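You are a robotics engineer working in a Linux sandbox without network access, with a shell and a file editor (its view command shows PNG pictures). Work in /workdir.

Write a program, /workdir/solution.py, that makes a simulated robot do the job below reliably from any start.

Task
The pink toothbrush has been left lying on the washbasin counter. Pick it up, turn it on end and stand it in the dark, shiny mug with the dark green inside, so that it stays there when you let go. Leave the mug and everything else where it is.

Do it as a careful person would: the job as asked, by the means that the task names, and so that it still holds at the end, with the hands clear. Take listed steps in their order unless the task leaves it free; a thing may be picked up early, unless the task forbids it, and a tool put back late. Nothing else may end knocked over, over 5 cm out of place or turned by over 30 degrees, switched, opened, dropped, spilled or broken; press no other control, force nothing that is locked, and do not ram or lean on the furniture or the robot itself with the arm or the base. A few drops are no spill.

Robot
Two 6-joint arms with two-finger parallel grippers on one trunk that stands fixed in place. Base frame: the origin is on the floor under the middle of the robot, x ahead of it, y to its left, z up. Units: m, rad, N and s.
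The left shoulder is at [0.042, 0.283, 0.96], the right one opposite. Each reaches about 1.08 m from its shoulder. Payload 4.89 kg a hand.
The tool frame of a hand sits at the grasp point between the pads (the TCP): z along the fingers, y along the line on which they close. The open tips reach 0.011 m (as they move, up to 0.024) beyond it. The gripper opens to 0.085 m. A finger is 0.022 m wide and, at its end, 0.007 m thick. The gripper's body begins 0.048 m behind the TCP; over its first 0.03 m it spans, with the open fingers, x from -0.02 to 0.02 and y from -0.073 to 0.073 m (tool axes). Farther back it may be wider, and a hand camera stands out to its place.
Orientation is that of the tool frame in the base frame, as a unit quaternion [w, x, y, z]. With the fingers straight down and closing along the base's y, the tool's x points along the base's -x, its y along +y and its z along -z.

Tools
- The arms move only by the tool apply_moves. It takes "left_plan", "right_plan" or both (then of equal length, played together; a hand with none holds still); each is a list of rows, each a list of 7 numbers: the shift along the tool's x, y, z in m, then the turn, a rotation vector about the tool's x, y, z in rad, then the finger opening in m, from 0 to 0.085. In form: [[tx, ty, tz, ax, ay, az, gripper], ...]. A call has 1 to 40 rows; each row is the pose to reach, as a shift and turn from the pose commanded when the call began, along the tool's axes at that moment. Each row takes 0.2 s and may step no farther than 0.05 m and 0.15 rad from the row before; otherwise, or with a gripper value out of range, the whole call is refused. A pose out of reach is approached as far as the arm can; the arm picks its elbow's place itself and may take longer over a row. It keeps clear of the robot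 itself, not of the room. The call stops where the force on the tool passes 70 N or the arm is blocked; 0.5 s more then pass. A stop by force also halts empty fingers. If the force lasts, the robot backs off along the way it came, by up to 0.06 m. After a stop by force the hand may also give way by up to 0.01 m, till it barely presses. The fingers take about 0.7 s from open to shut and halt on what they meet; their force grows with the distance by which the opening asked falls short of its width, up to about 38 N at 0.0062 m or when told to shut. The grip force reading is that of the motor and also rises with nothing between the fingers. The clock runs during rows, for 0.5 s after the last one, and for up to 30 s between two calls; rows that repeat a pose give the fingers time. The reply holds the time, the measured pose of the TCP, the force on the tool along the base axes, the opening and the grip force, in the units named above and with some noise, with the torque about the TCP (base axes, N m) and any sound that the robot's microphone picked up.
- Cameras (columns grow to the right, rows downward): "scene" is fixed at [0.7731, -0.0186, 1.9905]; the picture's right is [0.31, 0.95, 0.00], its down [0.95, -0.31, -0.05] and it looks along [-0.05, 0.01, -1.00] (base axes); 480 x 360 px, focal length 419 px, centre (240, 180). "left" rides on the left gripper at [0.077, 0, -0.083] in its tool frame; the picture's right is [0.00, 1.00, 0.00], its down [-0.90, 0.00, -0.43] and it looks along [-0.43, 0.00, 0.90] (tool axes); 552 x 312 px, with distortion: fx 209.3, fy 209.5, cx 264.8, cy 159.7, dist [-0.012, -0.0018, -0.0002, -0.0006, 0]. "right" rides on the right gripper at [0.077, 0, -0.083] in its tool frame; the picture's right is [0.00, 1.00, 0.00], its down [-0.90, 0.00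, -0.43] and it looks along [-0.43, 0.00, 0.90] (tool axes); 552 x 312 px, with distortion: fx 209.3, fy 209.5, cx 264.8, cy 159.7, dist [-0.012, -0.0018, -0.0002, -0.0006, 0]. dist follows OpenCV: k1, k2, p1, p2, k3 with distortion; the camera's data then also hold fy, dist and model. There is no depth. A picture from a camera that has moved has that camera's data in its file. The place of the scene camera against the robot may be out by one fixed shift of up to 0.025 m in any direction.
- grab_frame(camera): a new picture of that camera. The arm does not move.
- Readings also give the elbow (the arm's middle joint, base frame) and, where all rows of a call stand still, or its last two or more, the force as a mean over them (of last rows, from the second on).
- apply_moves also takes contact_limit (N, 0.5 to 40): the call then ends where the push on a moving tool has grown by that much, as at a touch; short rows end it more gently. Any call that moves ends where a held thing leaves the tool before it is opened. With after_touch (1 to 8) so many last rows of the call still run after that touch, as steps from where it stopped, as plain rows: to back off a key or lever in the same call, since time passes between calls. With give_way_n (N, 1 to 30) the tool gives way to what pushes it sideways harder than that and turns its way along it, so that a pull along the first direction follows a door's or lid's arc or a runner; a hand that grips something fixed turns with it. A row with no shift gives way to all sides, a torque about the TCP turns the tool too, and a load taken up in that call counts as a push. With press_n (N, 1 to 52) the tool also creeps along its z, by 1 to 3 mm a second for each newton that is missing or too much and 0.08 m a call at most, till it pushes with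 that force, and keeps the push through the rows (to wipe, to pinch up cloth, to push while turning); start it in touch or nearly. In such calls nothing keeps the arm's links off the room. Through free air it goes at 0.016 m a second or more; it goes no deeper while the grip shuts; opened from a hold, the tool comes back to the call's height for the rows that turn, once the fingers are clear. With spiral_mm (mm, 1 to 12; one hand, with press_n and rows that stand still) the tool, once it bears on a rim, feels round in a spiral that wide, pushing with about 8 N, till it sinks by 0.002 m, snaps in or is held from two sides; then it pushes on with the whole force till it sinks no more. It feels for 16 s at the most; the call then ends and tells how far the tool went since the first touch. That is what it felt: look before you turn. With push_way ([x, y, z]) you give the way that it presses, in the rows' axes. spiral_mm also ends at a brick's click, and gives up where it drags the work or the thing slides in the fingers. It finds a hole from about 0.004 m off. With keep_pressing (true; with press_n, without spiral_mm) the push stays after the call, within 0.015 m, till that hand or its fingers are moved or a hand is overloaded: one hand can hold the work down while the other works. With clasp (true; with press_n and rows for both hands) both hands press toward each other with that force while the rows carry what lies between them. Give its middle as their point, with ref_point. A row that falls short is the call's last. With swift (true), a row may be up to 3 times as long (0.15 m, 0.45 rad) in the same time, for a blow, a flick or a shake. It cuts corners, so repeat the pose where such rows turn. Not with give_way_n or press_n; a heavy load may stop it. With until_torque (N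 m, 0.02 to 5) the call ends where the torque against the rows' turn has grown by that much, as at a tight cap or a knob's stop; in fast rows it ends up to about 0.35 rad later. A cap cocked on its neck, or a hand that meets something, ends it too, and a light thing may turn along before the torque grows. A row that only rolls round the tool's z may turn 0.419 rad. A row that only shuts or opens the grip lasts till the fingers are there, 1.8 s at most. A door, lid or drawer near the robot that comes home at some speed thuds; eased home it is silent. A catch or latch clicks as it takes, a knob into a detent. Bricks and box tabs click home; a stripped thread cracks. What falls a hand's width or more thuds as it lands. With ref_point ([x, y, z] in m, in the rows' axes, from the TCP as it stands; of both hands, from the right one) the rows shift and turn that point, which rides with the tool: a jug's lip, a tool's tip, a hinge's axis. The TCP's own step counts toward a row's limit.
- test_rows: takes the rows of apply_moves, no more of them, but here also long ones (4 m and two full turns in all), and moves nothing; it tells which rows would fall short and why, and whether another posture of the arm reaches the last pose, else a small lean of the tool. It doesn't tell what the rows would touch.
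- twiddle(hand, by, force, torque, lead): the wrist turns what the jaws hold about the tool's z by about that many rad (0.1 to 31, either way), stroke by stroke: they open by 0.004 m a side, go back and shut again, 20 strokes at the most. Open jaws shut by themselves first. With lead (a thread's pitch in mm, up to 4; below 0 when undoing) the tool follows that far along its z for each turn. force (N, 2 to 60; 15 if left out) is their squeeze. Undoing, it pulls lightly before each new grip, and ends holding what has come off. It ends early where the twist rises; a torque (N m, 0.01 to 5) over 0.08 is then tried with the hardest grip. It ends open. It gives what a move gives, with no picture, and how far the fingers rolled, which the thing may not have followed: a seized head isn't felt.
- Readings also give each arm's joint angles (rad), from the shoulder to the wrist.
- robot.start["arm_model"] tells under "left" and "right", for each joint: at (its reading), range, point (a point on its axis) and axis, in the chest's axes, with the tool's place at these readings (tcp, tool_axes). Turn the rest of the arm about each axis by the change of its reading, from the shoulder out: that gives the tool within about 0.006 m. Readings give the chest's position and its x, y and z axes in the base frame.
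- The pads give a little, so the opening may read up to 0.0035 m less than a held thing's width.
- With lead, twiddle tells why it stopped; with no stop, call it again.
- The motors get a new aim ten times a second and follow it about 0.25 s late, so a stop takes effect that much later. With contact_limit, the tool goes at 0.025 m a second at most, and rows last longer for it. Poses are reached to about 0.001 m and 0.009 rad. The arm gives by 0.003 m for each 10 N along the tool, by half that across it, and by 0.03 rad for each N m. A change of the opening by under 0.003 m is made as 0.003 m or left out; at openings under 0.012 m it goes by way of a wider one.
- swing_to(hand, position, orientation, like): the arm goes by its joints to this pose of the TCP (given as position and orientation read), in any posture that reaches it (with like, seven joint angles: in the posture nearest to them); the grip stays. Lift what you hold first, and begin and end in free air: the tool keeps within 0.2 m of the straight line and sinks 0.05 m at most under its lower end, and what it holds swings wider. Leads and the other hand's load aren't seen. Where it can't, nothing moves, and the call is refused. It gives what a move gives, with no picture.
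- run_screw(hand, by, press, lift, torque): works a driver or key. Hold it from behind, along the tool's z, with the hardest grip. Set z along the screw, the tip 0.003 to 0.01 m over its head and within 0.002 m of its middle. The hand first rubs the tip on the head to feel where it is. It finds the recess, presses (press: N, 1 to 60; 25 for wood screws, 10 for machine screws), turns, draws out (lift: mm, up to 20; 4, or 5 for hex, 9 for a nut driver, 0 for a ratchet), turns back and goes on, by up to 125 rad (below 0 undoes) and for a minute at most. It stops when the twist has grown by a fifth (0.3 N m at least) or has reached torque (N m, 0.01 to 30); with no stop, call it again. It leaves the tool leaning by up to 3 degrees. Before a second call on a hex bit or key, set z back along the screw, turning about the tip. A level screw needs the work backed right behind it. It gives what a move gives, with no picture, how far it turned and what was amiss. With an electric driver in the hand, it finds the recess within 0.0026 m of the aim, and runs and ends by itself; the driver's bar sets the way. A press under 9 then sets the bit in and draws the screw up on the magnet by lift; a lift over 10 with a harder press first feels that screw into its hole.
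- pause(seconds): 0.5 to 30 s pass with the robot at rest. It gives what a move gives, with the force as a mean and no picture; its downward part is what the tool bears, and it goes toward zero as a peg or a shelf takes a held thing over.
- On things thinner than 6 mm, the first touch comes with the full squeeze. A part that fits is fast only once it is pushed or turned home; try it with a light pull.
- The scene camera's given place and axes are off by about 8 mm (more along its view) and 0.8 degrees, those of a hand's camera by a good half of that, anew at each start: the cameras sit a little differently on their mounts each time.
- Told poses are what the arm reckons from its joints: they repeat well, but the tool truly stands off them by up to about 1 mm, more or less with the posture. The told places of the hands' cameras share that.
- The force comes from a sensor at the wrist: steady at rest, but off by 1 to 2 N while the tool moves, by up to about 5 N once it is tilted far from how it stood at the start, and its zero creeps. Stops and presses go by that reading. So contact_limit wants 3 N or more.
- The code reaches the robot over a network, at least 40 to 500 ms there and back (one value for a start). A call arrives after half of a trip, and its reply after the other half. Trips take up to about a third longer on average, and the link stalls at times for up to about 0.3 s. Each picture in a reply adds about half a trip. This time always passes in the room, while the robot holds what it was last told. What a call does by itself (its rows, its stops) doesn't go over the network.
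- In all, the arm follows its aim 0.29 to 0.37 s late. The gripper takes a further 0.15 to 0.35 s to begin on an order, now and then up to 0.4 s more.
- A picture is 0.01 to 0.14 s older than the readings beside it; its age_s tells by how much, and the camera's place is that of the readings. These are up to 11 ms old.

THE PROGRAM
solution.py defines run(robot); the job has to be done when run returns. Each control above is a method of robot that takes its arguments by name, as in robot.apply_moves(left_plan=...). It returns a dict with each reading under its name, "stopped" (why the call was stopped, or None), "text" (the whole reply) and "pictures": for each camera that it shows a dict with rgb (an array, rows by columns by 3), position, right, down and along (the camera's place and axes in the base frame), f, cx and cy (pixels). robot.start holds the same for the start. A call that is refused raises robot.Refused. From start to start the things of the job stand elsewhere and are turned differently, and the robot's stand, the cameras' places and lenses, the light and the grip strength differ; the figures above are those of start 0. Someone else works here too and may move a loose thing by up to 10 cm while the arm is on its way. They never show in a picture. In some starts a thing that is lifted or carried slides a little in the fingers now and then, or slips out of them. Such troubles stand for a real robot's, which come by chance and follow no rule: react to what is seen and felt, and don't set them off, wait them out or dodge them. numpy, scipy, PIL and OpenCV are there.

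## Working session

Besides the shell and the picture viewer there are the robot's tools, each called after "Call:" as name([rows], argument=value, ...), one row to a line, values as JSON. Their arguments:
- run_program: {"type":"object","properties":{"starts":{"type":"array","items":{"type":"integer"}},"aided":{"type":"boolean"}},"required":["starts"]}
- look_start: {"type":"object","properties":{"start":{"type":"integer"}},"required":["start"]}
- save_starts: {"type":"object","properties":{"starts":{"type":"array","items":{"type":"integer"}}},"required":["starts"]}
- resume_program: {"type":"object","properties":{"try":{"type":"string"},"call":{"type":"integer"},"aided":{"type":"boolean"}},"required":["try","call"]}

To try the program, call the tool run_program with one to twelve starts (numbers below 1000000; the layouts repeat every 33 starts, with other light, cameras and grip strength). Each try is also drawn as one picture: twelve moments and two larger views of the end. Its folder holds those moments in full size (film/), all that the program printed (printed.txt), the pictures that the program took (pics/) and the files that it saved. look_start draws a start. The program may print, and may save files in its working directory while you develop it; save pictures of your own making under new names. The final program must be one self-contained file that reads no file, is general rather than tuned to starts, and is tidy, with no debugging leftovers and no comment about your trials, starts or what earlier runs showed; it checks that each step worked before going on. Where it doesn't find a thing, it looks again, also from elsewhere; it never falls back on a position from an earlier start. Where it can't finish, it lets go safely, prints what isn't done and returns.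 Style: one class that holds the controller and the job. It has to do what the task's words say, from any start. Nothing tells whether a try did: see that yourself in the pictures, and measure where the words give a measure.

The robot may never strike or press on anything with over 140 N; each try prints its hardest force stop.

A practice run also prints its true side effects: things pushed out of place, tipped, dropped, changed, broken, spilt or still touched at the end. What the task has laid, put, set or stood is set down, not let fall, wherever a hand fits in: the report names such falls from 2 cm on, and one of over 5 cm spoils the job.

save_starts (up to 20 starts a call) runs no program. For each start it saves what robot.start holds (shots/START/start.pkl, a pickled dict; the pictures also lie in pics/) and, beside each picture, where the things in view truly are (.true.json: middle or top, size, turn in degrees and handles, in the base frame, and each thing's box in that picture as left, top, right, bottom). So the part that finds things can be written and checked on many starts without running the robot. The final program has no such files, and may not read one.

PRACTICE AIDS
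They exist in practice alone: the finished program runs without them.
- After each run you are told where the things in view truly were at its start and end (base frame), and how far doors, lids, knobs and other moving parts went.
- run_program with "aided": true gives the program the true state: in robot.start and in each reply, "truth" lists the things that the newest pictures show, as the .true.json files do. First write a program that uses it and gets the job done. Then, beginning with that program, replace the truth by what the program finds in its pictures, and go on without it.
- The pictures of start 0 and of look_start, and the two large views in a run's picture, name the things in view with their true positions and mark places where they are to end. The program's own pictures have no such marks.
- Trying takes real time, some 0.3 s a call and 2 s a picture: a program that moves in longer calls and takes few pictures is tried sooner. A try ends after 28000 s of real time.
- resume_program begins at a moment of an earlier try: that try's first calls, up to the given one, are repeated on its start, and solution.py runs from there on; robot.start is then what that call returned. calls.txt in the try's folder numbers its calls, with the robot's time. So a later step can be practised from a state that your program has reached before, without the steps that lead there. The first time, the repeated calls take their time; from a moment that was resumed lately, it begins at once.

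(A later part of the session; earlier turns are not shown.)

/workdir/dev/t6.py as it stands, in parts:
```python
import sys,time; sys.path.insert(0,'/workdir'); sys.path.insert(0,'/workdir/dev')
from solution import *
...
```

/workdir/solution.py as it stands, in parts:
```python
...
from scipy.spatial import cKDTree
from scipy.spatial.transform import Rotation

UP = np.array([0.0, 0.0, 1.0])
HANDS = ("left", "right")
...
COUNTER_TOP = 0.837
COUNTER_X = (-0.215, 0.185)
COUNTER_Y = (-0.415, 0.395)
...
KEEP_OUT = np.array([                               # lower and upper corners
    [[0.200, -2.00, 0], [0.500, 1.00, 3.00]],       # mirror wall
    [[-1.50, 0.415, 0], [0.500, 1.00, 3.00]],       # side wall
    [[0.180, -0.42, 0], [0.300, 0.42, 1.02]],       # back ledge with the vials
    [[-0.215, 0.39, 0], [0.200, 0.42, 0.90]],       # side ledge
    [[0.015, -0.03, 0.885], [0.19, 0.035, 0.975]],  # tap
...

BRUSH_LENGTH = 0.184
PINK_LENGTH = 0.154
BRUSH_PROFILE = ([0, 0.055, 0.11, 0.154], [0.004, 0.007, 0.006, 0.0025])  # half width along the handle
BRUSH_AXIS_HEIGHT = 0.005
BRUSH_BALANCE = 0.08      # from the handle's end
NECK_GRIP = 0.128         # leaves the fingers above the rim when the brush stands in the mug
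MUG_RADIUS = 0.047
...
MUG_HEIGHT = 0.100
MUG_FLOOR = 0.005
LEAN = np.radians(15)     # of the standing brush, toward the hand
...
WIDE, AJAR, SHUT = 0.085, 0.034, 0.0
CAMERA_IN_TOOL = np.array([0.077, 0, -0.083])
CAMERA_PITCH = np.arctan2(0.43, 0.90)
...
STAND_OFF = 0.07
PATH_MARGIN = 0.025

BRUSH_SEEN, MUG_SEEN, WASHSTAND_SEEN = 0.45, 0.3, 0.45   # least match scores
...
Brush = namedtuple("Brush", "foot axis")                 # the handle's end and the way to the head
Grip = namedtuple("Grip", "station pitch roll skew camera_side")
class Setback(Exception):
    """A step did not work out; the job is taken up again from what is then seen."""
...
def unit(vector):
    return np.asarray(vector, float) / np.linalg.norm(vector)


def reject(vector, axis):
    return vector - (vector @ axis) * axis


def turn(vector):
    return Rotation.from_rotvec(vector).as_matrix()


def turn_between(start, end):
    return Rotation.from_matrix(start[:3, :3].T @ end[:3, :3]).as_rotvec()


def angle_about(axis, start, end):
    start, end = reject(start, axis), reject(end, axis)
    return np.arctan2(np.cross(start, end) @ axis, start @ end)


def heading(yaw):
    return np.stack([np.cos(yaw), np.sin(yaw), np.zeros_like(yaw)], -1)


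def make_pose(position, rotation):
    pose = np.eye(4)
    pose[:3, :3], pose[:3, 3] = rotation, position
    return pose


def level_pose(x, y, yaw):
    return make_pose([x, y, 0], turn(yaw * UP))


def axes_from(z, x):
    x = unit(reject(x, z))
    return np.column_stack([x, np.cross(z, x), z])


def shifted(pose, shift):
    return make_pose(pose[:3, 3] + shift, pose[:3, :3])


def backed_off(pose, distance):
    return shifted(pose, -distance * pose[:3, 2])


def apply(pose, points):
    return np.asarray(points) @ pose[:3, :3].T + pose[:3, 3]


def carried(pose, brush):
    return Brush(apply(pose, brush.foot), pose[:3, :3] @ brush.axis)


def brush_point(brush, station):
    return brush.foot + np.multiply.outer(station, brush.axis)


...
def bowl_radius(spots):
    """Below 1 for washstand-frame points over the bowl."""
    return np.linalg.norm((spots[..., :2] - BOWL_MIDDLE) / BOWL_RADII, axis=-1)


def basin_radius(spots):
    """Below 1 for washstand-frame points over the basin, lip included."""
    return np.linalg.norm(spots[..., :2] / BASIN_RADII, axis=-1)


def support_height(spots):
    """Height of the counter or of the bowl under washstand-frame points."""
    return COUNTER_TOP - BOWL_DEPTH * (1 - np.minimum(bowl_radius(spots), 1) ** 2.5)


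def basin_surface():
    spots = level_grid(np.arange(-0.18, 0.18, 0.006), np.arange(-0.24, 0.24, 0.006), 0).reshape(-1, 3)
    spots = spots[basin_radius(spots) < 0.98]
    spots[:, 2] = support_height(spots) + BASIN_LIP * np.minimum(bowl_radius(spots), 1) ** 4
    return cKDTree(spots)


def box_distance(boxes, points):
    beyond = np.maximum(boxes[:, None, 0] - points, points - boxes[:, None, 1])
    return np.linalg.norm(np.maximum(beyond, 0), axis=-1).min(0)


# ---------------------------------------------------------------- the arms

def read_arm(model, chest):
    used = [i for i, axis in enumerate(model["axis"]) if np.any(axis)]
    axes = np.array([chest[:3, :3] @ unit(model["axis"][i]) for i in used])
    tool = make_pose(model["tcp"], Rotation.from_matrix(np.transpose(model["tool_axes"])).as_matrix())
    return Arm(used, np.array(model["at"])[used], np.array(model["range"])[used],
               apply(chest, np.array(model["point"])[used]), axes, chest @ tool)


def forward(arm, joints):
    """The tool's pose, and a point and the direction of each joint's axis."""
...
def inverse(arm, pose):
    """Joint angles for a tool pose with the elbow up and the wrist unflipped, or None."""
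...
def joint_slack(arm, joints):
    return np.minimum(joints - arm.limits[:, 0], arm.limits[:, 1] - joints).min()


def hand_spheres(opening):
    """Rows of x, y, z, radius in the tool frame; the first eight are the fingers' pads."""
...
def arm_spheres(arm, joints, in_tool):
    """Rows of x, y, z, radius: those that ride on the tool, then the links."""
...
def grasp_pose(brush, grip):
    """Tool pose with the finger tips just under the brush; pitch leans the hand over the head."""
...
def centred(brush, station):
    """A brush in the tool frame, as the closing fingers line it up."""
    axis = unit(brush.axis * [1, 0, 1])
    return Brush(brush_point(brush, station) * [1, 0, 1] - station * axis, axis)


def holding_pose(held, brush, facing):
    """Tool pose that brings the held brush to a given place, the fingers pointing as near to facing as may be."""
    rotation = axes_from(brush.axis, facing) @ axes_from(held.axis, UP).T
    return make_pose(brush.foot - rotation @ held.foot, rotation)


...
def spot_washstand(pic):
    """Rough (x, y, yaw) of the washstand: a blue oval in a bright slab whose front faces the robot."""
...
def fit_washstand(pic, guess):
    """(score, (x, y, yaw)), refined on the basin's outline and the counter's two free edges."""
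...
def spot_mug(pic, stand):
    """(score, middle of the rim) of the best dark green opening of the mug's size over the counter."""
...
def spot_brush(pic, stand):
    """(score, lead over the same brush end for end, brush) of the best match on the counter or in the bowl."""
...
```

```bash
cd /workdir; cp solution.py dev/top.py; sed -i 's/^from scipy.spatial.transform import Rotation$/from scipy.spatial.transform import Rotation, Slerp/' dev/top.py
cat > dev/job.py <<'E'


# ---------------------------------------------------------------- the job

class ToothbrushJob:
    """Looks, plans and moves until the brush is seen standing in the mug."""

    def __init__(self, robot):
        self.robot = robot
        self.reading = robot.start
        chest = make_pose(robot.start["chest position"], np.transpose(robot.start["chest axes"]))
        self.arms = {hand: read_arm(robot.start["arm_model"][hand], chest) for hand in HANDS}
        self.opening = dict.fromkeys(HANDS, WIDE)
        self.held = dict.fromkeys(HANDS)     # the brush in the tool frame
        self.active = None                   # the hand that is not parked
        self.basin = basin_surface()
        self.stand = None                    # the washstand's pose
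        self.scene_stand = None              # the same as the scene camera has it
        self.mug = None                      # the middle of its rim

    # ------------------------------------------------------------ readings

    def pose(self, hand):
        w, x, y, z = self.reading[hand + "_orientation"]
        return make_pose(self.reading[hand + "_position"], Rotation.from_quat([x, y, z, w]).as_matrix())

    def joints(self, hand):
        return np.array(self.reading[hand + "_joint angles"])[self.arms[hand].used]

    def gap(self, hand):
        return self.reading[hand + "_finger_gap"]

    def picture(self, camera):
        return self.robot.grab_frame(camera=camera)["pictures"][camera]

    def local(self, points):
        return apply(np.linalg.inv(self.stand), points)

    # ------------------------------------------------------------ keeping clear

    def clearance(self, hand, joints, opening=None, held=None, touching=False):
        """Least distance from the arm to anything; with touching, pads and brush may meet what is below."""
        arm = self.arms[hand]
        riders = hand_spheres(self.opening[hand] if opening is None else opening)
        hand_count = len(riders)
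        if held is not None:
            riders = np.vstack([riders, np.pad(brush_point(held, np.linspace(0.004, BRUSH_LENGTH - 0.004, 12)),
                                               ((0, 0), (0, 1)), constant_values=0.006)])
        spheres = arm_spheres(arm, joints, riders)
        centres, radii = spheres[:, :3], spheres[:, 3]
        local = self.local(centres)
        cabinet = np.array([[[COUNTER_X[0], COUNTER_Y[0], 0], [0.3, 0.5, COUNTER_TOP]]])
        below = np.where((bowl_radius(local) < 1) & (local[:, 2] > support_height(local)),
                         np.inf, box_distance(cabinet, local))
        below = np.minimum(below, self.basin.query(local, distance_upper_bound=0.15)[0])
        mug = np.full(len(centres), np.inf)
        if self.mug is not None:
            mug = np.hypot(np.maximum(np.linalg.norm(centres[:, :2] - self.mug[:2], axis=1) - MUG_RADIUS, 0),
                           np.maximum(centres[:, 2] - self.mug[2], 0))
        if touching:
            below[:8] = below[hand_count:len(riders)] = mug[hand_count:len(riders)] = np.inf
        room = np.minimum.reduce([below, mug, box_distance(KEEP_OUT, local)]) - radii
        other = HANDS[1 - HANDS.index(hand)]
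        other_arm = arm_spheres(self.arms[other], self.joints(other), hand_spheres(self.opening[other]))
        reaching = spheres[:len(riders)][riders[:, 2] > -0.13]
        own_links = spheres[len(riders):-3]
        return min(room.min(), sphere_gap(spheres, other_arm) - 0.02, sphere_gap(reaching, own_links),
                   (box_distance(TRUNK, reaching[:, :3]) - reaching[:, 3]).min())

    def room_at(self, hand, poses, **state):
        """The least clearance at these tool poses, lessened near a joint's end; -1 if one is out of reach."""
        least = ENOUGH_ROOM
        for pose in poses:
            joints = inverse(self.arms[hand], pose)
            if joints is None:
                return -1.0
            least = min(least, 0.1 * joint_slack(self.arms[hand], joints), self.clearance(hand, joints, **state))
        return least

    def leg(self, hand, start, goal, straight):
        """Joint angles from start to goal, the TCP on a straight line if asked; None if that can't be."""
        arm = self.arms[hand]
        ends = [forward(arm, joints)[0][:3, 3] for joints in (start, goal)]
        count = 2 + int(max(np.abs(goal - start).max() / 0.08, np.linalg.norm(ends[1] - ends[0]) / 0.02))
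        path = np.linspace(start, goal, count)
        if straight:
            for i, position in list(enumerate(np.linspace(*ends, count)))[1:-1]:
                joints = inverse(arm, make_pose(position, forward(arm, path[i])[0][:3, :3]))
                if joints is None or np.abs(joints - path[i - 1]).max() > 0.3:
                    return None
                path[i] = joints
        return path

    def route(self, hand, goal):
        """Tool poses on a clear way to the goal: direct if possible, else by way of higher points."""
        arm, here, held = self.arms[hand], self.pose(hand), self.held[hand]
        start, end = self.joints(hand), inverse(arm, goal)
        if end is None:
            raise Setback(f"the {hand} hand can't reach its goal")
        tight_ends = [(pose[:3, 3], self.clearance(hand, joints, held=held))
                      for pose, joints in ((here, start), (goal, end))]

        def clear_leg(a, b):
            for straight in (True, False):
                path = self.leg(hand, a, b, straight)
                if path is None:
                    continue
                poses = [forward(arm, joints)[0] for joints in path]
                if all(self.clearance(hand, joints, held=held) > min(PATH_MARGIN, *(
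                        room - 0.003 + 0.1 * np.linalg.norm(pose[:3, 3] - place) for place, room in tight_ends))
                       for joints, pose in zip(path, poses)):
                    return poses[1:]
            return None

        halfway = (start + end) / 2
        detours = [[]]
        for rise in (0.04, 0.08, 0.15):
            ups = [inverse(arm, shifted(pose, rise * UP)) for pose in (here, forward(arm, halfway)[0], goal)]
            detours += [[ups[1]], [ups[0]], [ups[2]], [ups[0], ups[2]]]
        spread = np.random.default_rng(0).normal(size=(150, 6)) * np.linspace(0.1, 0.7, 150)[:, None]
        detours += [[inverse(arm, forward(arm, halfway + change)[0])] for change in spread]
        for stops in detours:
            if any(stop is None or self.clearance(hand, stop, held=held) < PATH_MARGIN for stop in stops):
                continue
            poses = []
            for a, b in zip([start] + stops, stops + [end]):
                part = clear_leg(a, b)
                if part is None:
                    break
                poses += part
            else:
                return poses[:-1] + [goal]
        raise Setback(f"no clear way for the {hand} hand")

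    # ------------------------------------------------------------ moving

    def send(self, hand, poses, **options):
        """One call of apply_moves through these poses; returns why it stopped, if it did."""
        here = self.pose(hand)
        rows = [[*apply(np.linalg.inv(here), pose[:3, 3]), *turn_between(here, pose), self.opening[hand]]
                for pose in poses]
        self.reading = self.robot.apply_moves(**{hand + "_plan": np.array(rows).tolist()}, **options)
        dbg('send', hand, len(rows), options, self.reading["stopped"], self.pose(hand)[:3, 3], 'err', self.pose(hand)[:3, 3] - poses[-1][:3, 3], 'gap', self.gap(hand), 'F', self.reading[hand + '_force'], self.reading['time_s'])
        if self.held[hand] is not None and self.opening[hand] == SHUT and self.gap(hand) < EMPTY_GAP:
            self.held[hand] = None
            raise Setback("the brush has slipped out of the fingers")
        return self.reading["stopped"]

    def move(self, hand, poses, step=0.035, touch=None):
        """Moves through the poses; with touch (N), ends at a contact and tells whether there was one."""
        rows = spaced([self.pose(hand), *poses], step, 0.11)
        rows.append(rows[-1])
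        options = {"contact_limit": touch} if touch else {}
        for part in np.array_split(rows, -(-len(rows) // 22)):
            stopped = self.send(hand, part, **options)
            if stopped and touch:
                return True
            here = self.pose(hand)
            if (stopped or np.linalg.norm(here[:3, 3] - part[-1][:3, 3]) > 0.012
                    or np.linalg.norm(turn_between(here, part[-1])) > 0.08):
                raise Setback(f"the {hand} hand did not arrive ({stopped or 'out of reach'})")
        return False

    def set_fingers(self, hand, opening):
        self.opening[hand] = opening
        self.send(hand, [self.pose(hand)] * 3)

    def travel(self, hand, goal):
        """Takes a hand to the goal on a clear way, the other one being parked first."""
        if self.active != hand:
            self.park(HANDS[1 - HANDS.index(hand)])
            self.active = hand
        self.move(hand, self.route(hand, goal))

    def park(self, hand):
        """Folds an arm up over its base, away from the counter."""
        base = self.arms[hand].points[0]
        outward = np.sign(base[1])
        places = [make_pose(base * [1, 1, 0] + 0.3 * heading(yaw) + 1.28 * UP, axes_from(-UP, -heading(yaw)))
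                  for yaw in outward * np.radians([0, 35, -35])]
        places = [place for place in places if self.room_at(hand, [place]) >= ENOUGH_ROOM]
        if not places:
            raise Setback(f"no place to park the {hand} hand")
        goal = max(places, key=lambda place: min(np.linalg.norm(self.local(place[:3, 3])[:2]), 0.9))
        if np.linalg.norm(goal[:3, 3] - self.pose(hand)[:3, 3]) > 0.02:
            self.move(hand, self.route(hand, goal))

    # ------------------------------------------------------------ looking

    def viewpoint(self, hand, target, distance, bearing=0.0, least_slant=10):
        """The steepest free pose from which the hand's camera has the target above the fingers."""
        way = turn(bearing * UP) @ unit(reject(target - self.arms[hand].points[0], UP))
        for slant, farther in itertools.product(np.radians(range(least_slant, 66, 5)), (1, 1.2)):
            sight = np.sin(slant) * way - np.cos(slant) * UP
            tilt = slant + np.radians(8) - CAMERA_PITCH
            rotation = axes_from(np.sin(tilt) * way - np.cos(tilt) * UP, -way)
            pose = make_pose(target - farther * distance * sight - rotation @ CAMERA_IN_TOOL, rotation)
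            if self.room_at(hand, [pose], held=self.held[hand]) > PATH_MARGIN:
                return pose
        return None

    def view(self, hand, target, distance, **how):
        pose = self.viewpoint(hand, target, distance, **how)
        if pose is None:
            return None
        self.travel(hand, pose)
        return self.picture(hand)

    def nearer_hand(self, point):
        return min(HANDS, key=lambda hand: np.linalg.norm(point - self.arms[hand].points[1]))

    def overviews(self, spots):
        """Pictures with the washstand's pose in each, from more and more places."""
        if self.active:
            yield self.picture(self.active), self.stand
        yield self.picture("scene"), self.scene_stand
        if self.active and self.held[self.active] is not None:
            return
        for y, bearing in itertools.product(spots, (0.0, 0.5)):
            target = apply(self.stand, [-0.05, y, COUNTER_TOP])
            pic = self.view(self.nearer_hand(target), target, 0.36, bearing=bearing)
            if pic is not None:
                yield pic, self.stand
                yield self.picture("scene"), self.scene_stand

    def find_washstand(self):
        for pic in (self.robot.start["pictures"]["scene"], None, *HANDS):
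            pic = pic if isinstance(pic, dict) else self.picture(pic or "scene")
            score, place = fit_washstand(pic, spot_washstand(pic))
            if score > WASHSTAND_SEEN:
                self.stand = self.scene_stand = level_pose(*place)
                dbg('scene stand', score, place)
                return place
        raise Setback("the washstand is not to be seen")

    def survey_washstand(self, hand, place):
        """The scene camera is out by centimetres, so a hand's camera measures the washstand again."""
        for bearing in (0.0, 0.4, -0.4):
            pic = self.view(hand, apply(self.stand, [-0.05, -0.05, COUNTER_TOP]), 0.38, bearing=bearing)
            if pic is not None:
                score, better = fit_washstand(pic, place)
                dbg('hand stand', score, better)
                if score > WASHSTAND_SEEN:
                    self.stand = level_pose(*better)
                    return
        raise Setback("the washstand is not to be seen from the hand")

    def find_mug(self):
        pictures = itertools.chain([(self.picture("scene"), self.scene_stand)], self.overviews((0.28, 0, -0.3)))
        for pic, stand in pictures:
            score, rim = spot_mug(pic, stand)
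            dbg('mug', score, rim)
            if score > MUG_SEEN:
                self.mug = apply(self.stand @ np.linalg.inv(stand), rim)
                return
        raise Setback("the mug is not to be seen")

    def as_lying(self, brush, eye):
        """A sighted brush put at the counter's height, unless it is over the bowl."""
        middle = brush_point(brush, BRUSH_BALANCE)
        if bowl_radius(self.local(middle)) < 1:
            return brush
        return Brush(brush.foot + (COUNTER_TOP + BRUSH_AXIS_HEIGHT - brush.foot[2]) * UP, brush.axis)

    def find_brush(self):
        for pic, stand in self.overviews((-0.3, 0, 0.28)):
            score, lead, brush = spot_brush(pic, stand)
            dbg('brush', score, lead, brush)
            if score > 0.7:
                return self.as_lying(carried(self.stand @ np.linalg.inv(stand), brush), pic["position"])
        raise Setback("the brush is not to be seen")

    # ------------------------------------------------------------ planning

    def grasp_room(self, hand, brush, grip):
        pose = grasp_pose(brush, grip)
        poses = [pose, backed_off(pose, STAND_OFF / 2), backed_off(pose, STAND_OFF), shifted(pose, LIFT * UP)]
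        return self.room_at(hand, poses, opening=AJAR, touching=True)

    def neck_grip(self, hand, brush):
        """(room, grip) of the best grip with which this hand can go on to stand the brush in the mug."""
        options = []
        for pitch, skew in itertools.product((35, 30, 40, 25), (0, 6, -6)):
            grip = Grip(NECK_GRIP, np.radians(pitch), 0.0, np.radians(skew), 1)
            room = self.grasp_room(hand, brush, grip)
            options.append((room - 2e-4 * abs(pitch - 35) - 1e-3 * abs(skew), grip))
        return max(options, key=lambda option: option[0])

    def plan_shift(self, placer, brush):
        """(hand, grip, new place) to lay the brush where the placing hand can take it by the neck."""
        places = []
        for x, y, yaw in itertools.product((-0.12, -0.08, -0.03), (-0.33, -0.3, -0.27), np.radians(range(0, 360, 20))):
            place = Brush(np.array([x, y, COUNTER_TOP + BRUSH_AXIS_HEIGHT]) - heading(yaw) * BRUSH_LENGTH / 2,
                          heading(yaw))
            body = brush_point(place, np.linspace(0, BRUSH_LENGTH, 7))
            if (basin_radius(body).min() > 1.1 and box_distance(KEEP_OUT, body).min() > 0.025
                    and (body[:, :2] > [COUNTER_X[0] + 0.015, COUNTER_Y[0] + 0.015]).all()):
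                place = carried(self.stand, place)
                grip = Grip(NECK_GRIP, np.radians(35), 0.0, 0.0, 1)
                places.append((self.grasp_room(placer, place, grip), place))
        best_room = max(room for room, _ in places)
        places = [place for room, place in places if room > max(best_room - 0.005, SNUG)]
        places.sort(key=lambda place: abs(angle_about(UP, brush.axis, place.axis)))
        options = []
        for hand, pitch, side in itertools.product(HANDS, (0, 15, -15, 30, -30), (1, -1)):
            grip = Grip(BRUSH_BALANCE, np.radians(pitch), 0.0, 0.0, side)
            options.append((self.grasp_room(hand, brush, grip) - 2e-4 * abs(pitch) + 0.002 * side, hand, grip))
        for room, hand, grip in sorted(options, key=lambda option: -option[0]):
            for place in places if room > 0 else ():
                if self.grasp_room(hand, place, grip) > SNUG:
                    return hand, grip, place
        raise Setback("there is no room to take hold of the brush")

    def mug_pose(self, held, way, short=0.0, height=MUG_FLOOR):
        """Tool pose with the leaning brush's end over the mug's middle, or short of it, at a height over the counter."""
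        foot = self.mug - (short + 0.004) * way + (height - MUG_HEIGHT) * UP
        return holding_pose(held, Brush(foot, np.cos(LEAN) * UP - np.sin(LEAN) * way), way)

    def way_to_mug(self, hand, held):
        """(room, level direction) of the roomiest approach to the mug."""
        ahead = unit(reject(self.mug - self.arms[hand].points[1], UP))
        options = []
        for bearing in np.radians(range(-50, 51, 10)):
            way = turn(bearing * UP) @ ahead
            down = self.mug_pose(held, way)
            poses = [down, backed_off(down, STAND_OFF), self.mug_pose(held, way, height=HOVER),
                     self.mug_pose(held, way, MUG_LOOK, HOVER)]
            mug, self.mug = self.mug, None
            options.append((self.room_at(hand, poses, opening=AJAR) - 0.005 * abs(bearing), way))
            self.mug = mug
        return max(options, key=lambda option: option[0])

    # ------------------------------------------------------------ steps

    def pick_up(self, hand, brush, grip):
        """Returns False, touching nothing, if the close look shows the brush elsewhere than planned."""
        self.opening[hand] = AJAR
        self.travel(hand, backed_off(grasp_pose(brush, grip), STAND_OFF))
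        pic = self.picture(hand)
        score, lead, seen = spot_brush(pic, self.stand)
        dbg('close', score, lead, seen, grip)
        seen = self.as_lying(seen, pic["position"])
        if (score < BRUSH_SEEN or np.linalg.norm(seen.foot - brush.foot) > 0.025
                or seen.axis @ brush.axis < np.cos(0.12)):
            return False
        grasp = grasp_pose(seen, grip)
        self.move(hand, [backed_off(grasp, STAND_OFF / 2), shifted(grasp, 0.008 * UP)], step=0.02)
        if self.move(hand, [shifted(grasp, -0.006 * UP)], step=0.002, touch=4):
            dbg('touch at', self.pose(hand)[2, 3] - grasp[2, 3])
            grasp = shifted(grasp, (self.pose(hand)[2, 3] - grasp[2, 3] + 0.002) * UP)
        self.move(hand, [grasp])
        self.picture(hand)
        self.set_fingers(hand, SHUT)
        if not EMPTY_GAP < self.gap(hand) < 0.018:
            raise Setback("the fingers did not close on the brush")
        self.held[hand] = centred(carried(np.linalg.inv(self.pose(hand)), seen), grip.station)
        self.picture(hand)
        self.move(hand, [shifted(grasp, LIFT * UP)], step=0.015)
        self.picture(hand)
        return True

    def let_go(self, hand):
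        self.held[hand] = None
        self.set_fingers(hand, AJAR)
        self.move(hand, [backed_off(self.pose(hand), STAND_OFF)], step=0.02)

    def lay_down(self, hand, place, grip):
        down = grasp_pose(place, grip)
        self.travel(hand, shifted(down, LIFT * UP))
        self.move(hand, [shifted(down, 0.01 * UP)], step=0.015)
        self.move(hand, [shifted(down, -0.004 * UP)], step=0.002, touch=4)
        self.let_go(hand)

    def put_in_mug(self, hand):
        held = self.held[hand]
        _, way = self.way_to_mug(hand, held)
        over_basin = apply(self.stand, [-0.04, -0.06, COUNTER_TOP + 0.045])
        upright = self.mug_pose(held, way)
        self.travel(hand, shifted(upright, over_basin - apply(upright, held.foot)))
        self.picture(hand)
        self.picture("scene")
        self.travel(hand, self.mug_pose(held, way, MUG_LOOK, HOVER + 0.015))
        score, rim = spot_mug(self.picture(hand), self.stand)
        dbg('mug look', score, rim)
        if score > MUG_SEEN:
            self.mug = rim
        self.move(hand, [self.mug_pose(held, way, height=HOVER)], step=0.02)
        dbg('mug look', spot_mug(self.picture(hand), self.stand))
        self.move(hand, [self.mug_pose(held, way, height=MUG_HEIGHT - 0.03)], step=0.005, touch=4)
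        dbg('mug look', spot_mug(self.picture(hand), self.stand))
        self.move(hand, [self.mug_pose(held, way, height=0.016)], step=0.005, touch=4)
        self.move(hand, [self.mug_pose(held, way, height=-0.006)], step=0.0015, touch=3)
        dbg('foot at', apply(self.pose(hand), held.foot) - COUNTER_TOP * UP)
        self.picture(hand)
        self.picture("scene")
        self.let_go(hand)
        self.picture(hand)
        self.view(hand, self.mug, 0.25, least_slant=45)
        self.robot.pause(seconds=5)
        self.picture(hand)
        self.picture("scene")

    def attempt(self):
        self.find_mug()
        placer = self.nearer_hand(self.mug)
        brush = self.find_brush()
        room, grip = self.neck_grip(placer, brush)
        dbg('neck grip', room, grip)
        if room > SNUG:
            if self.pick_up(placer, brush, grip):
                self.put_in_mug(placer)
                return True
        else:
            hand, grip, place = self.plan_shift(placer, brush)
            dbg('shift', hand, grip, place)
            if self.pick_up(hand, brush, grip):
                self.lay_down(hand, place, grip)
        return False

    def run(self):
        place = self.find_washstand()
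        self.find_mug()
        self.survey_washstand(self.nearer_hand(self.mug), place)
        for _ in range(4):
            if self.attempt():
                return


def run(robot):
    ToothbrushJob(robot).run()
E
python3 - <<'E'
s=open('/workdir/dev/top.py').read()
s=s.replace("BRUSH_LENGTH = 0.184\n","""TRUNK = np.array([                                  # the robot's own, in the base frame
    [[-0.10, -0.55, 0], [0.18, 0.55, 0.82]],
    [[-0.10, -0.05, 0], [0.12, 0.05, 2.00]],
    [[-0.02, 0.34, 0], [0.14, 0.50, 1.03]],
    [[-0.02, -0.50, 0], [0.14, -0.34, 1.03]],
])

BRUSH_LENGTH = 0.184
""",1)
s=s.replace("PATH_MARGIN = 0.025\n","""LIFT = 0.03
HOVER = MUG_HEIGHT + 0.015
MUG_LOOK = 0.08
EMPTY_GAP = 0.002
SNUG, PATH_MARGIN, ENOUGH_ROOM = 0.008, 0.025, 0.035
""")
s=s.replace("# ---------------------------------------------------------------- the arms\n",'''def sphere_gap(some, others):
    return (np.linalg.norm(some[:, None, :3] - others[:, :3], axis=-1) - some[:, 3:] - others[:, 3]).min()


def spaced(poses, shift_step, turn_step):
    """Evenly spaced poses along a path, without its first."""
    lengths = [max(np.linalg.norm(b[:3, 3] - a[:3, 3]) / shift_step, np.linalg.norm(turn_between(a, b)) / turn_step)
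               for a, b in zip(poses, poses[1:])]
    marks = np.cumsum(np.maximum([0] + lengths, 1e-6))
    at = np.linspace(marks[0], marks[-1], int(np.ceil(marks[-1])) + 1)[1:]
    poses = np.array(poses)
    positions = np.column_stack([np.interp(at, marks, poses[:, i, 3]) for i in range(3)])
    rotations = Slerp(marks, Rotation.from_matrix(poses[:, :3, :3]))(at).as_matrix()
    return [make_pose(*pair) for pair in zip(positions, rotations)]


# ---------------------------------------------------------------- the arms
''')
open('/workdir/dev/top.py','w').write(s)
E
cat > dev/build.sh <<'E'
cd /workdir
( cat dev/top.py dev/job.py; cat <<'F'


def dbg(*a):
    with np.printoptions(precision=4, suppress=True, linewidth=250):
        print(*[round(float(x), 4) if isinstance(x, (float, np.floating)) else x for x in a])
F
) > solution.py
python3 -c "import solution"
E
bash dev/build.sh
cat > dev/fake.py <<'E'
"""Kinematic stand-in for planning checks"""
import sys,time,pickle,json; sys.path.insert(0,'/workdir')
import solution as S
from solution import *
np.set_printoptions(precision=3,suppress=True,linewidth=200)
class Fake:
    class Refused(Exception): pass
    def __init__(s,i):
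        s.start=pickle.load(open(f'/workdir/shots/{i}/start.pkl','rb')); s.r=dict(s.start)
        s.T={t['name']:t for t in json.load(open(f'/workdir/shots/{i}/pics/000_scene.true.json'))['things']}
        s.rows=0
    def apply_moves(s,left_plan=None,right_plan=None,**k):
        h='left' if left_plan else 'right'; rows=np.array(left_plan or right_plan); s.rows+=len(rows)
        d=np.diff(np.vstack([np.zeros(7),rows]),axis=0)
        assert np.linalg.norm(d[:,:3],axis=1).max()<0.05 and np.linalg.norm(d[:,3:6],axis=1).max()<0.15, d
        T=s.job.pose(h)@make_pose(rows[-1,:3],turn(rows[-1,3:6])); q=inverse(s.job.arms[h],T)
        s.r=dict(s.r); x,y,z,w=Rotation.from_matrix(T[:3,:3]).as_quat()
        s.r[h+'_position']=T[:3,3]; s.r[h+'_orientation']=[w,x,y,z]; s.r[h+'_joint angles']=np.insert(q,2,0)
        s.r[h+'_finger_gap']=max(rows[-1,6],0.008); return s.r
    def grab_frame(s,camera): return s.start
    def pause(s,seconds): return s.r
def make(i):
    f=Fake(i); j=ToothbrushJob(f); f.job=j
    pl=j.find_washstand(); sc,pl=fit_washstand(f.start['pictures']['right'],pl); j.stand=level_pose(*pl)
    j.mug=np.array(f.T['tooth mug']['centre'])+0.05*UP
    b=f.T['toothbrush']; u=heading(np.radians(b['yaw'])); br=Brush(np.array([*b['centre'][:2],0.842])-0.092*u,u)
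    return f,j,br
E
cat > dev/t7.py <<'E'
import sys; sys.path.insert(0,'/workdir/dev')
from fake import *
S.dbg=lambda *a:None
for i in range(33):
    f,j,br=make(i); t=time.time(); out=str(i)
    try:
        P=j.nearer_hand(j.mug); out+=' '+P
        v=j.viewpoint(P,apply(j.stand,[-0.05,-0.05,COUNTER_TOP]),0.38); j.travel(P,v)
        room,g=j.neck_grip(P,br); out+=' neck %.3f p%.0f s%.0f'%(room,np.degrees(g.pitch),np.degrees(g.skew))
        if room<=SNUG:
            h,g,pl=j.plan_shift(P,br); out+=' SHIFT %s p%.0f side %d room %.3f to %s turn %.0f'%(h,np.degrees(g.pitch),g.camera_side,j.grasp_room(h,br,g),j.local(brush_point(pl,0.092))[:2],np.degrees(angle_about(UP,br.axis,pl.axis)))
            j.opening[h]=AJAR; G=grasp_pose(br,g); j.travel(h,backed_off(G,STAND_OFF)); j.move(h,[G]); j.held[h]=centred(carried(np.linalg.inv(G),br),g.station); j.opening[h]=0; j.move(h,[shifted(G,LIFT*UP)])
            j.lay_down(h,pl,g); br=pl; room,g=j.neck_grip(P,br); out+=' then %.3f'%room
        j.opening[P]=AJAR; G=grasp_pose(br,g); j.travel(P,backed_off(G,STAND_OFF)); j.move(P,[G]); j.held[P]=centred(carried(np.linalg.inv(G),br),g.station); j.opening[P]=0; j.move(P,[shifted(G,LIFT*UP)])
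        r,way=j.way_to_mug(P,j.held[P]); out+=' mug room %.3f way %.0f q %s'%(r,np.degrees(np.arctan2(way[1],way[0])),inverse(j.arms[P],j.mug_pose(j.held[P],way)))
        S.spot_mug=lambda *a:(0,None)
        j.put_in_mug(P)
    except Setback as e: out+=' FAIL %s'%e
    print(out,'rows',f.rows,'%.1fs'%(time.time()-t))
E
python3 dev/t7.py
```

```text
0 left neck -1.000 p35 s0 SHIFT left p0 side 1 room 0.024 to [-0.12 -0.33] turn -95 then 0.024 mug room 0.035 way -5 q [0.093 1.075 1.058 3.354 1.576 0.002] rows 198 1.5s
1 left neck -1.000 p35 s0 SHIFT right p0 side 1 room 0.024 to [-0.12 -0.3 ] turn 87 then -0.039 mug room 0.035 way -6 q [0.117 1.075 0.983 3.193 1.575 0.002] rows 254 1.2s
2 left neck -1.000 p35 s0 SHIFT right p0 side 1 room 0.024 to [-0.12 -0.3 ] turn -86 then -0.091 mug room 0.035 way -3 q [0.048 1.039 1.06  3.233 1.573 0.001] rows 270 3.3s
3 left neck -1.000 p35 s0 SHIFT right p0 side 1 room 0.024 to [-0.12 -0.3 ] turn -36 then -0.092 mug room 0.035 way -3 q [0.048 1.038 1.059 3.232 1.574 0.001] rows 264 3.4s
4 left neck -1.000 p35 s0 SHIFT left p0 side 1 room 0.024 to [-0.12 -0.3 ] turn 93 then 0.024 mug room 0.035 way -5 q [0.086 1.015 1.185 3.422 1.574 0.001] rows 187 1.0s
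5 left neck 0.018 p35 s6 mug room 0.035 way -3 q [0.047 1.074 1.059 3.355 1.572 0.   ] rows 166 0.6s
6 left neck 0.023 p25 s0 mug room 0.030 way -23 q [-0.09   1.174  0.994  3.542  1.095 -0.091] rows 143 0.6s
7 left neck 0.015 p25 s-6 mug room 0.032 way -22 q [-0.088  1.173  0.995  3.543  1.098 -0.09 ] rows 151 0.7s
8 left neck -1.000 p35 s0 FAIL there is no room to take hold of the brush rows 24 0.3s
9 left neck 0.024 p35 s0 mug room 0.035 way -3 q [0.051 0.932 1.363 3.517 1.573 0.001] rows 150 0.7s
10 left neck -1.000 p35 s0 SHIFT left p0 side 1 room 0.024 to [-0.12 -0.3 ] turn -56 then 0.024 mug room 0.035 way -2 q [0.048 1.117 1.044 3.47  1.576 0.001] rows 185 1.1s
11 right neck 0.020 p30 s0 mug room 0.024 way -47 q [-0.064  1.05   1.182  3.451  2.291  0.238] rows 152 0.9s
12 left neck -1.000 p35 s0 SHIFT right p0 side 1 room 0.024 to [-0.12 -0.3 ] turn -69 then -0.091 mug room 0.035 way -1 q [0.015 0.952 1.241 3.327 1.576 0.002] rows 263 1.3s
13 left neck -1.000 p35 s0 SHIFT right p0 side 1 room 0.024 to [-0.12 -0.3 ] turn -52 then -0.092 mug room 0.035 way -3 q [0.048 1.039 1.059 3.232 1.573 0.001] rows 266 3.2s
14 left neck 0.024 p35 s0 mug room 0.035 way -2 q [0.048 1.074 1.059 3.355 1.576 0.002] rows 142 0.7s
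15 left neck -1.000 p35 s0 SHIFT left p0 side 1 room 0.024 to [-0.12 -0.33] turn -82 then 0.024 mug room 0.035 way 2 q [-0.024  1.076  1.056  3.354  1.575  0.002] rows 202 1.5s
16 left neck 0.012 p35 s-6 mug room 0.035 way 3 q [-0.052  0.868  1.502  3.593  1.577  0.002] rows 162 0.6s
17 left neck -1.000 p35 s0 SHIFT left p0 side 1 room 0.024 to [-0.12 -0.3 ] turn -74 then 0.024 mug room 0.035 way -2 q [0.048 1.117 1.044 3.47  1.576 0.001] rows 187 1.1s
18 left neck 0.017 p25 s6 mug room 0.030 way -22 q [-0.089  1.173  0.995  3.543  1.098 -0.09 ] rows 139 0.6s
19 left neck 0.006 p35 s-6 SHIFT right p0 side 1 room 0.024 to [-0.08 -0.33] turn -17 then -0.039 mug room 0.035 way -3 q [ 0.044  1.038  1.061  3.233  1.561 -0.005] rows 266 1.2s
20 left neck 0.024 p35 s0 mug room 0.035 way -2 q [0.048 1.075 1.058 3.354 1.576 0.002] rows 157 1.0s
21 left neck 0.018 p30 s6 mug room 0.035 way -7 q [0.115 1.151 0.969 3.429 1.571 0.   ] rows 142 0.6s
22 left neck -1.000 p35 s0 SHIFT right p0 side 1 room 0.024 to [-0.08 -0.33] turn -20 then -0.039 mug room 0.035 way -6 q [0.117 1.076 0.983 3.193 1.575 0.002] rows 264 1.1s
23 left neck 0.024 p35 s0 mug room 0.035 way -3 q [ 0.047  1.073  1.06   3.356  1.571 -0.   ] rows 152 0.7s
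24 left neck 0.024 p35 s0 mug room 0.035 way -5 q [0.086 1.015 1.186 3.423 1.573 0.001] rows 148 0.6s
25 left neck 0.024 p35 s0 mug room 0.035 way -5 q [0.086 1.015 1.186 3.422 1.576 0.002] rows 158 0.6s
26 left neck -1.000 p35 s0 SHIFT left p0 side 1 room 0.024 to [-0.12 -0.3 ] turn -46 then 0.024 mug room 0.035 way -3 q [0.048 1.117 1.044 3.47  1.575 0.001] rows 183 1.0s
27 left neck 0.018 p35 s6 mug room 0.035 way -5 q [0.086 1.015 1.185 3.422 1.574 0.001] rows 165 0.6s
28 left neck 0.024 p35 s0 mug room 0.035 way -7 q [ 0.121  0.879  1.479  3.58   1.57  -0.   ] rows 151 0.6s
29 left neck -1.000 p35 s0 SHIFT right p0 side 1 room 0.024 to [-0.12 -0.3 ] turn 105 then -0.039 mug room 0.035 way -5 q [0.086 0.978 1.185 3.297 1.576 0.002] rows 255 1.2s
30 left neck 0.024 p35 s0 mug room 0.035 way -5 q [0.086 1.015 1.185 3.422 1.575 0.001] rows 155 0.6s
31 left neck -1.000 p35 s0 SHIFT left p0 side 1 room 0.024 to [-0.12 -0.3 ] turn 118 then 0.024 mug room 0.035 way -6 q [0.116 1.109 0.984 3.315 1.574 0.001] rows 189 0.9s
32 left neck -1.000 p35 s0 SHIFT right p0 side 1 room 0.024 to [-0.08 -0.33] turn 19 then -0.039 mug room 0.035 way -5 q [0.085 0.978 1.185 3.298 1.573 0.001] rows 293 1.1s
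```

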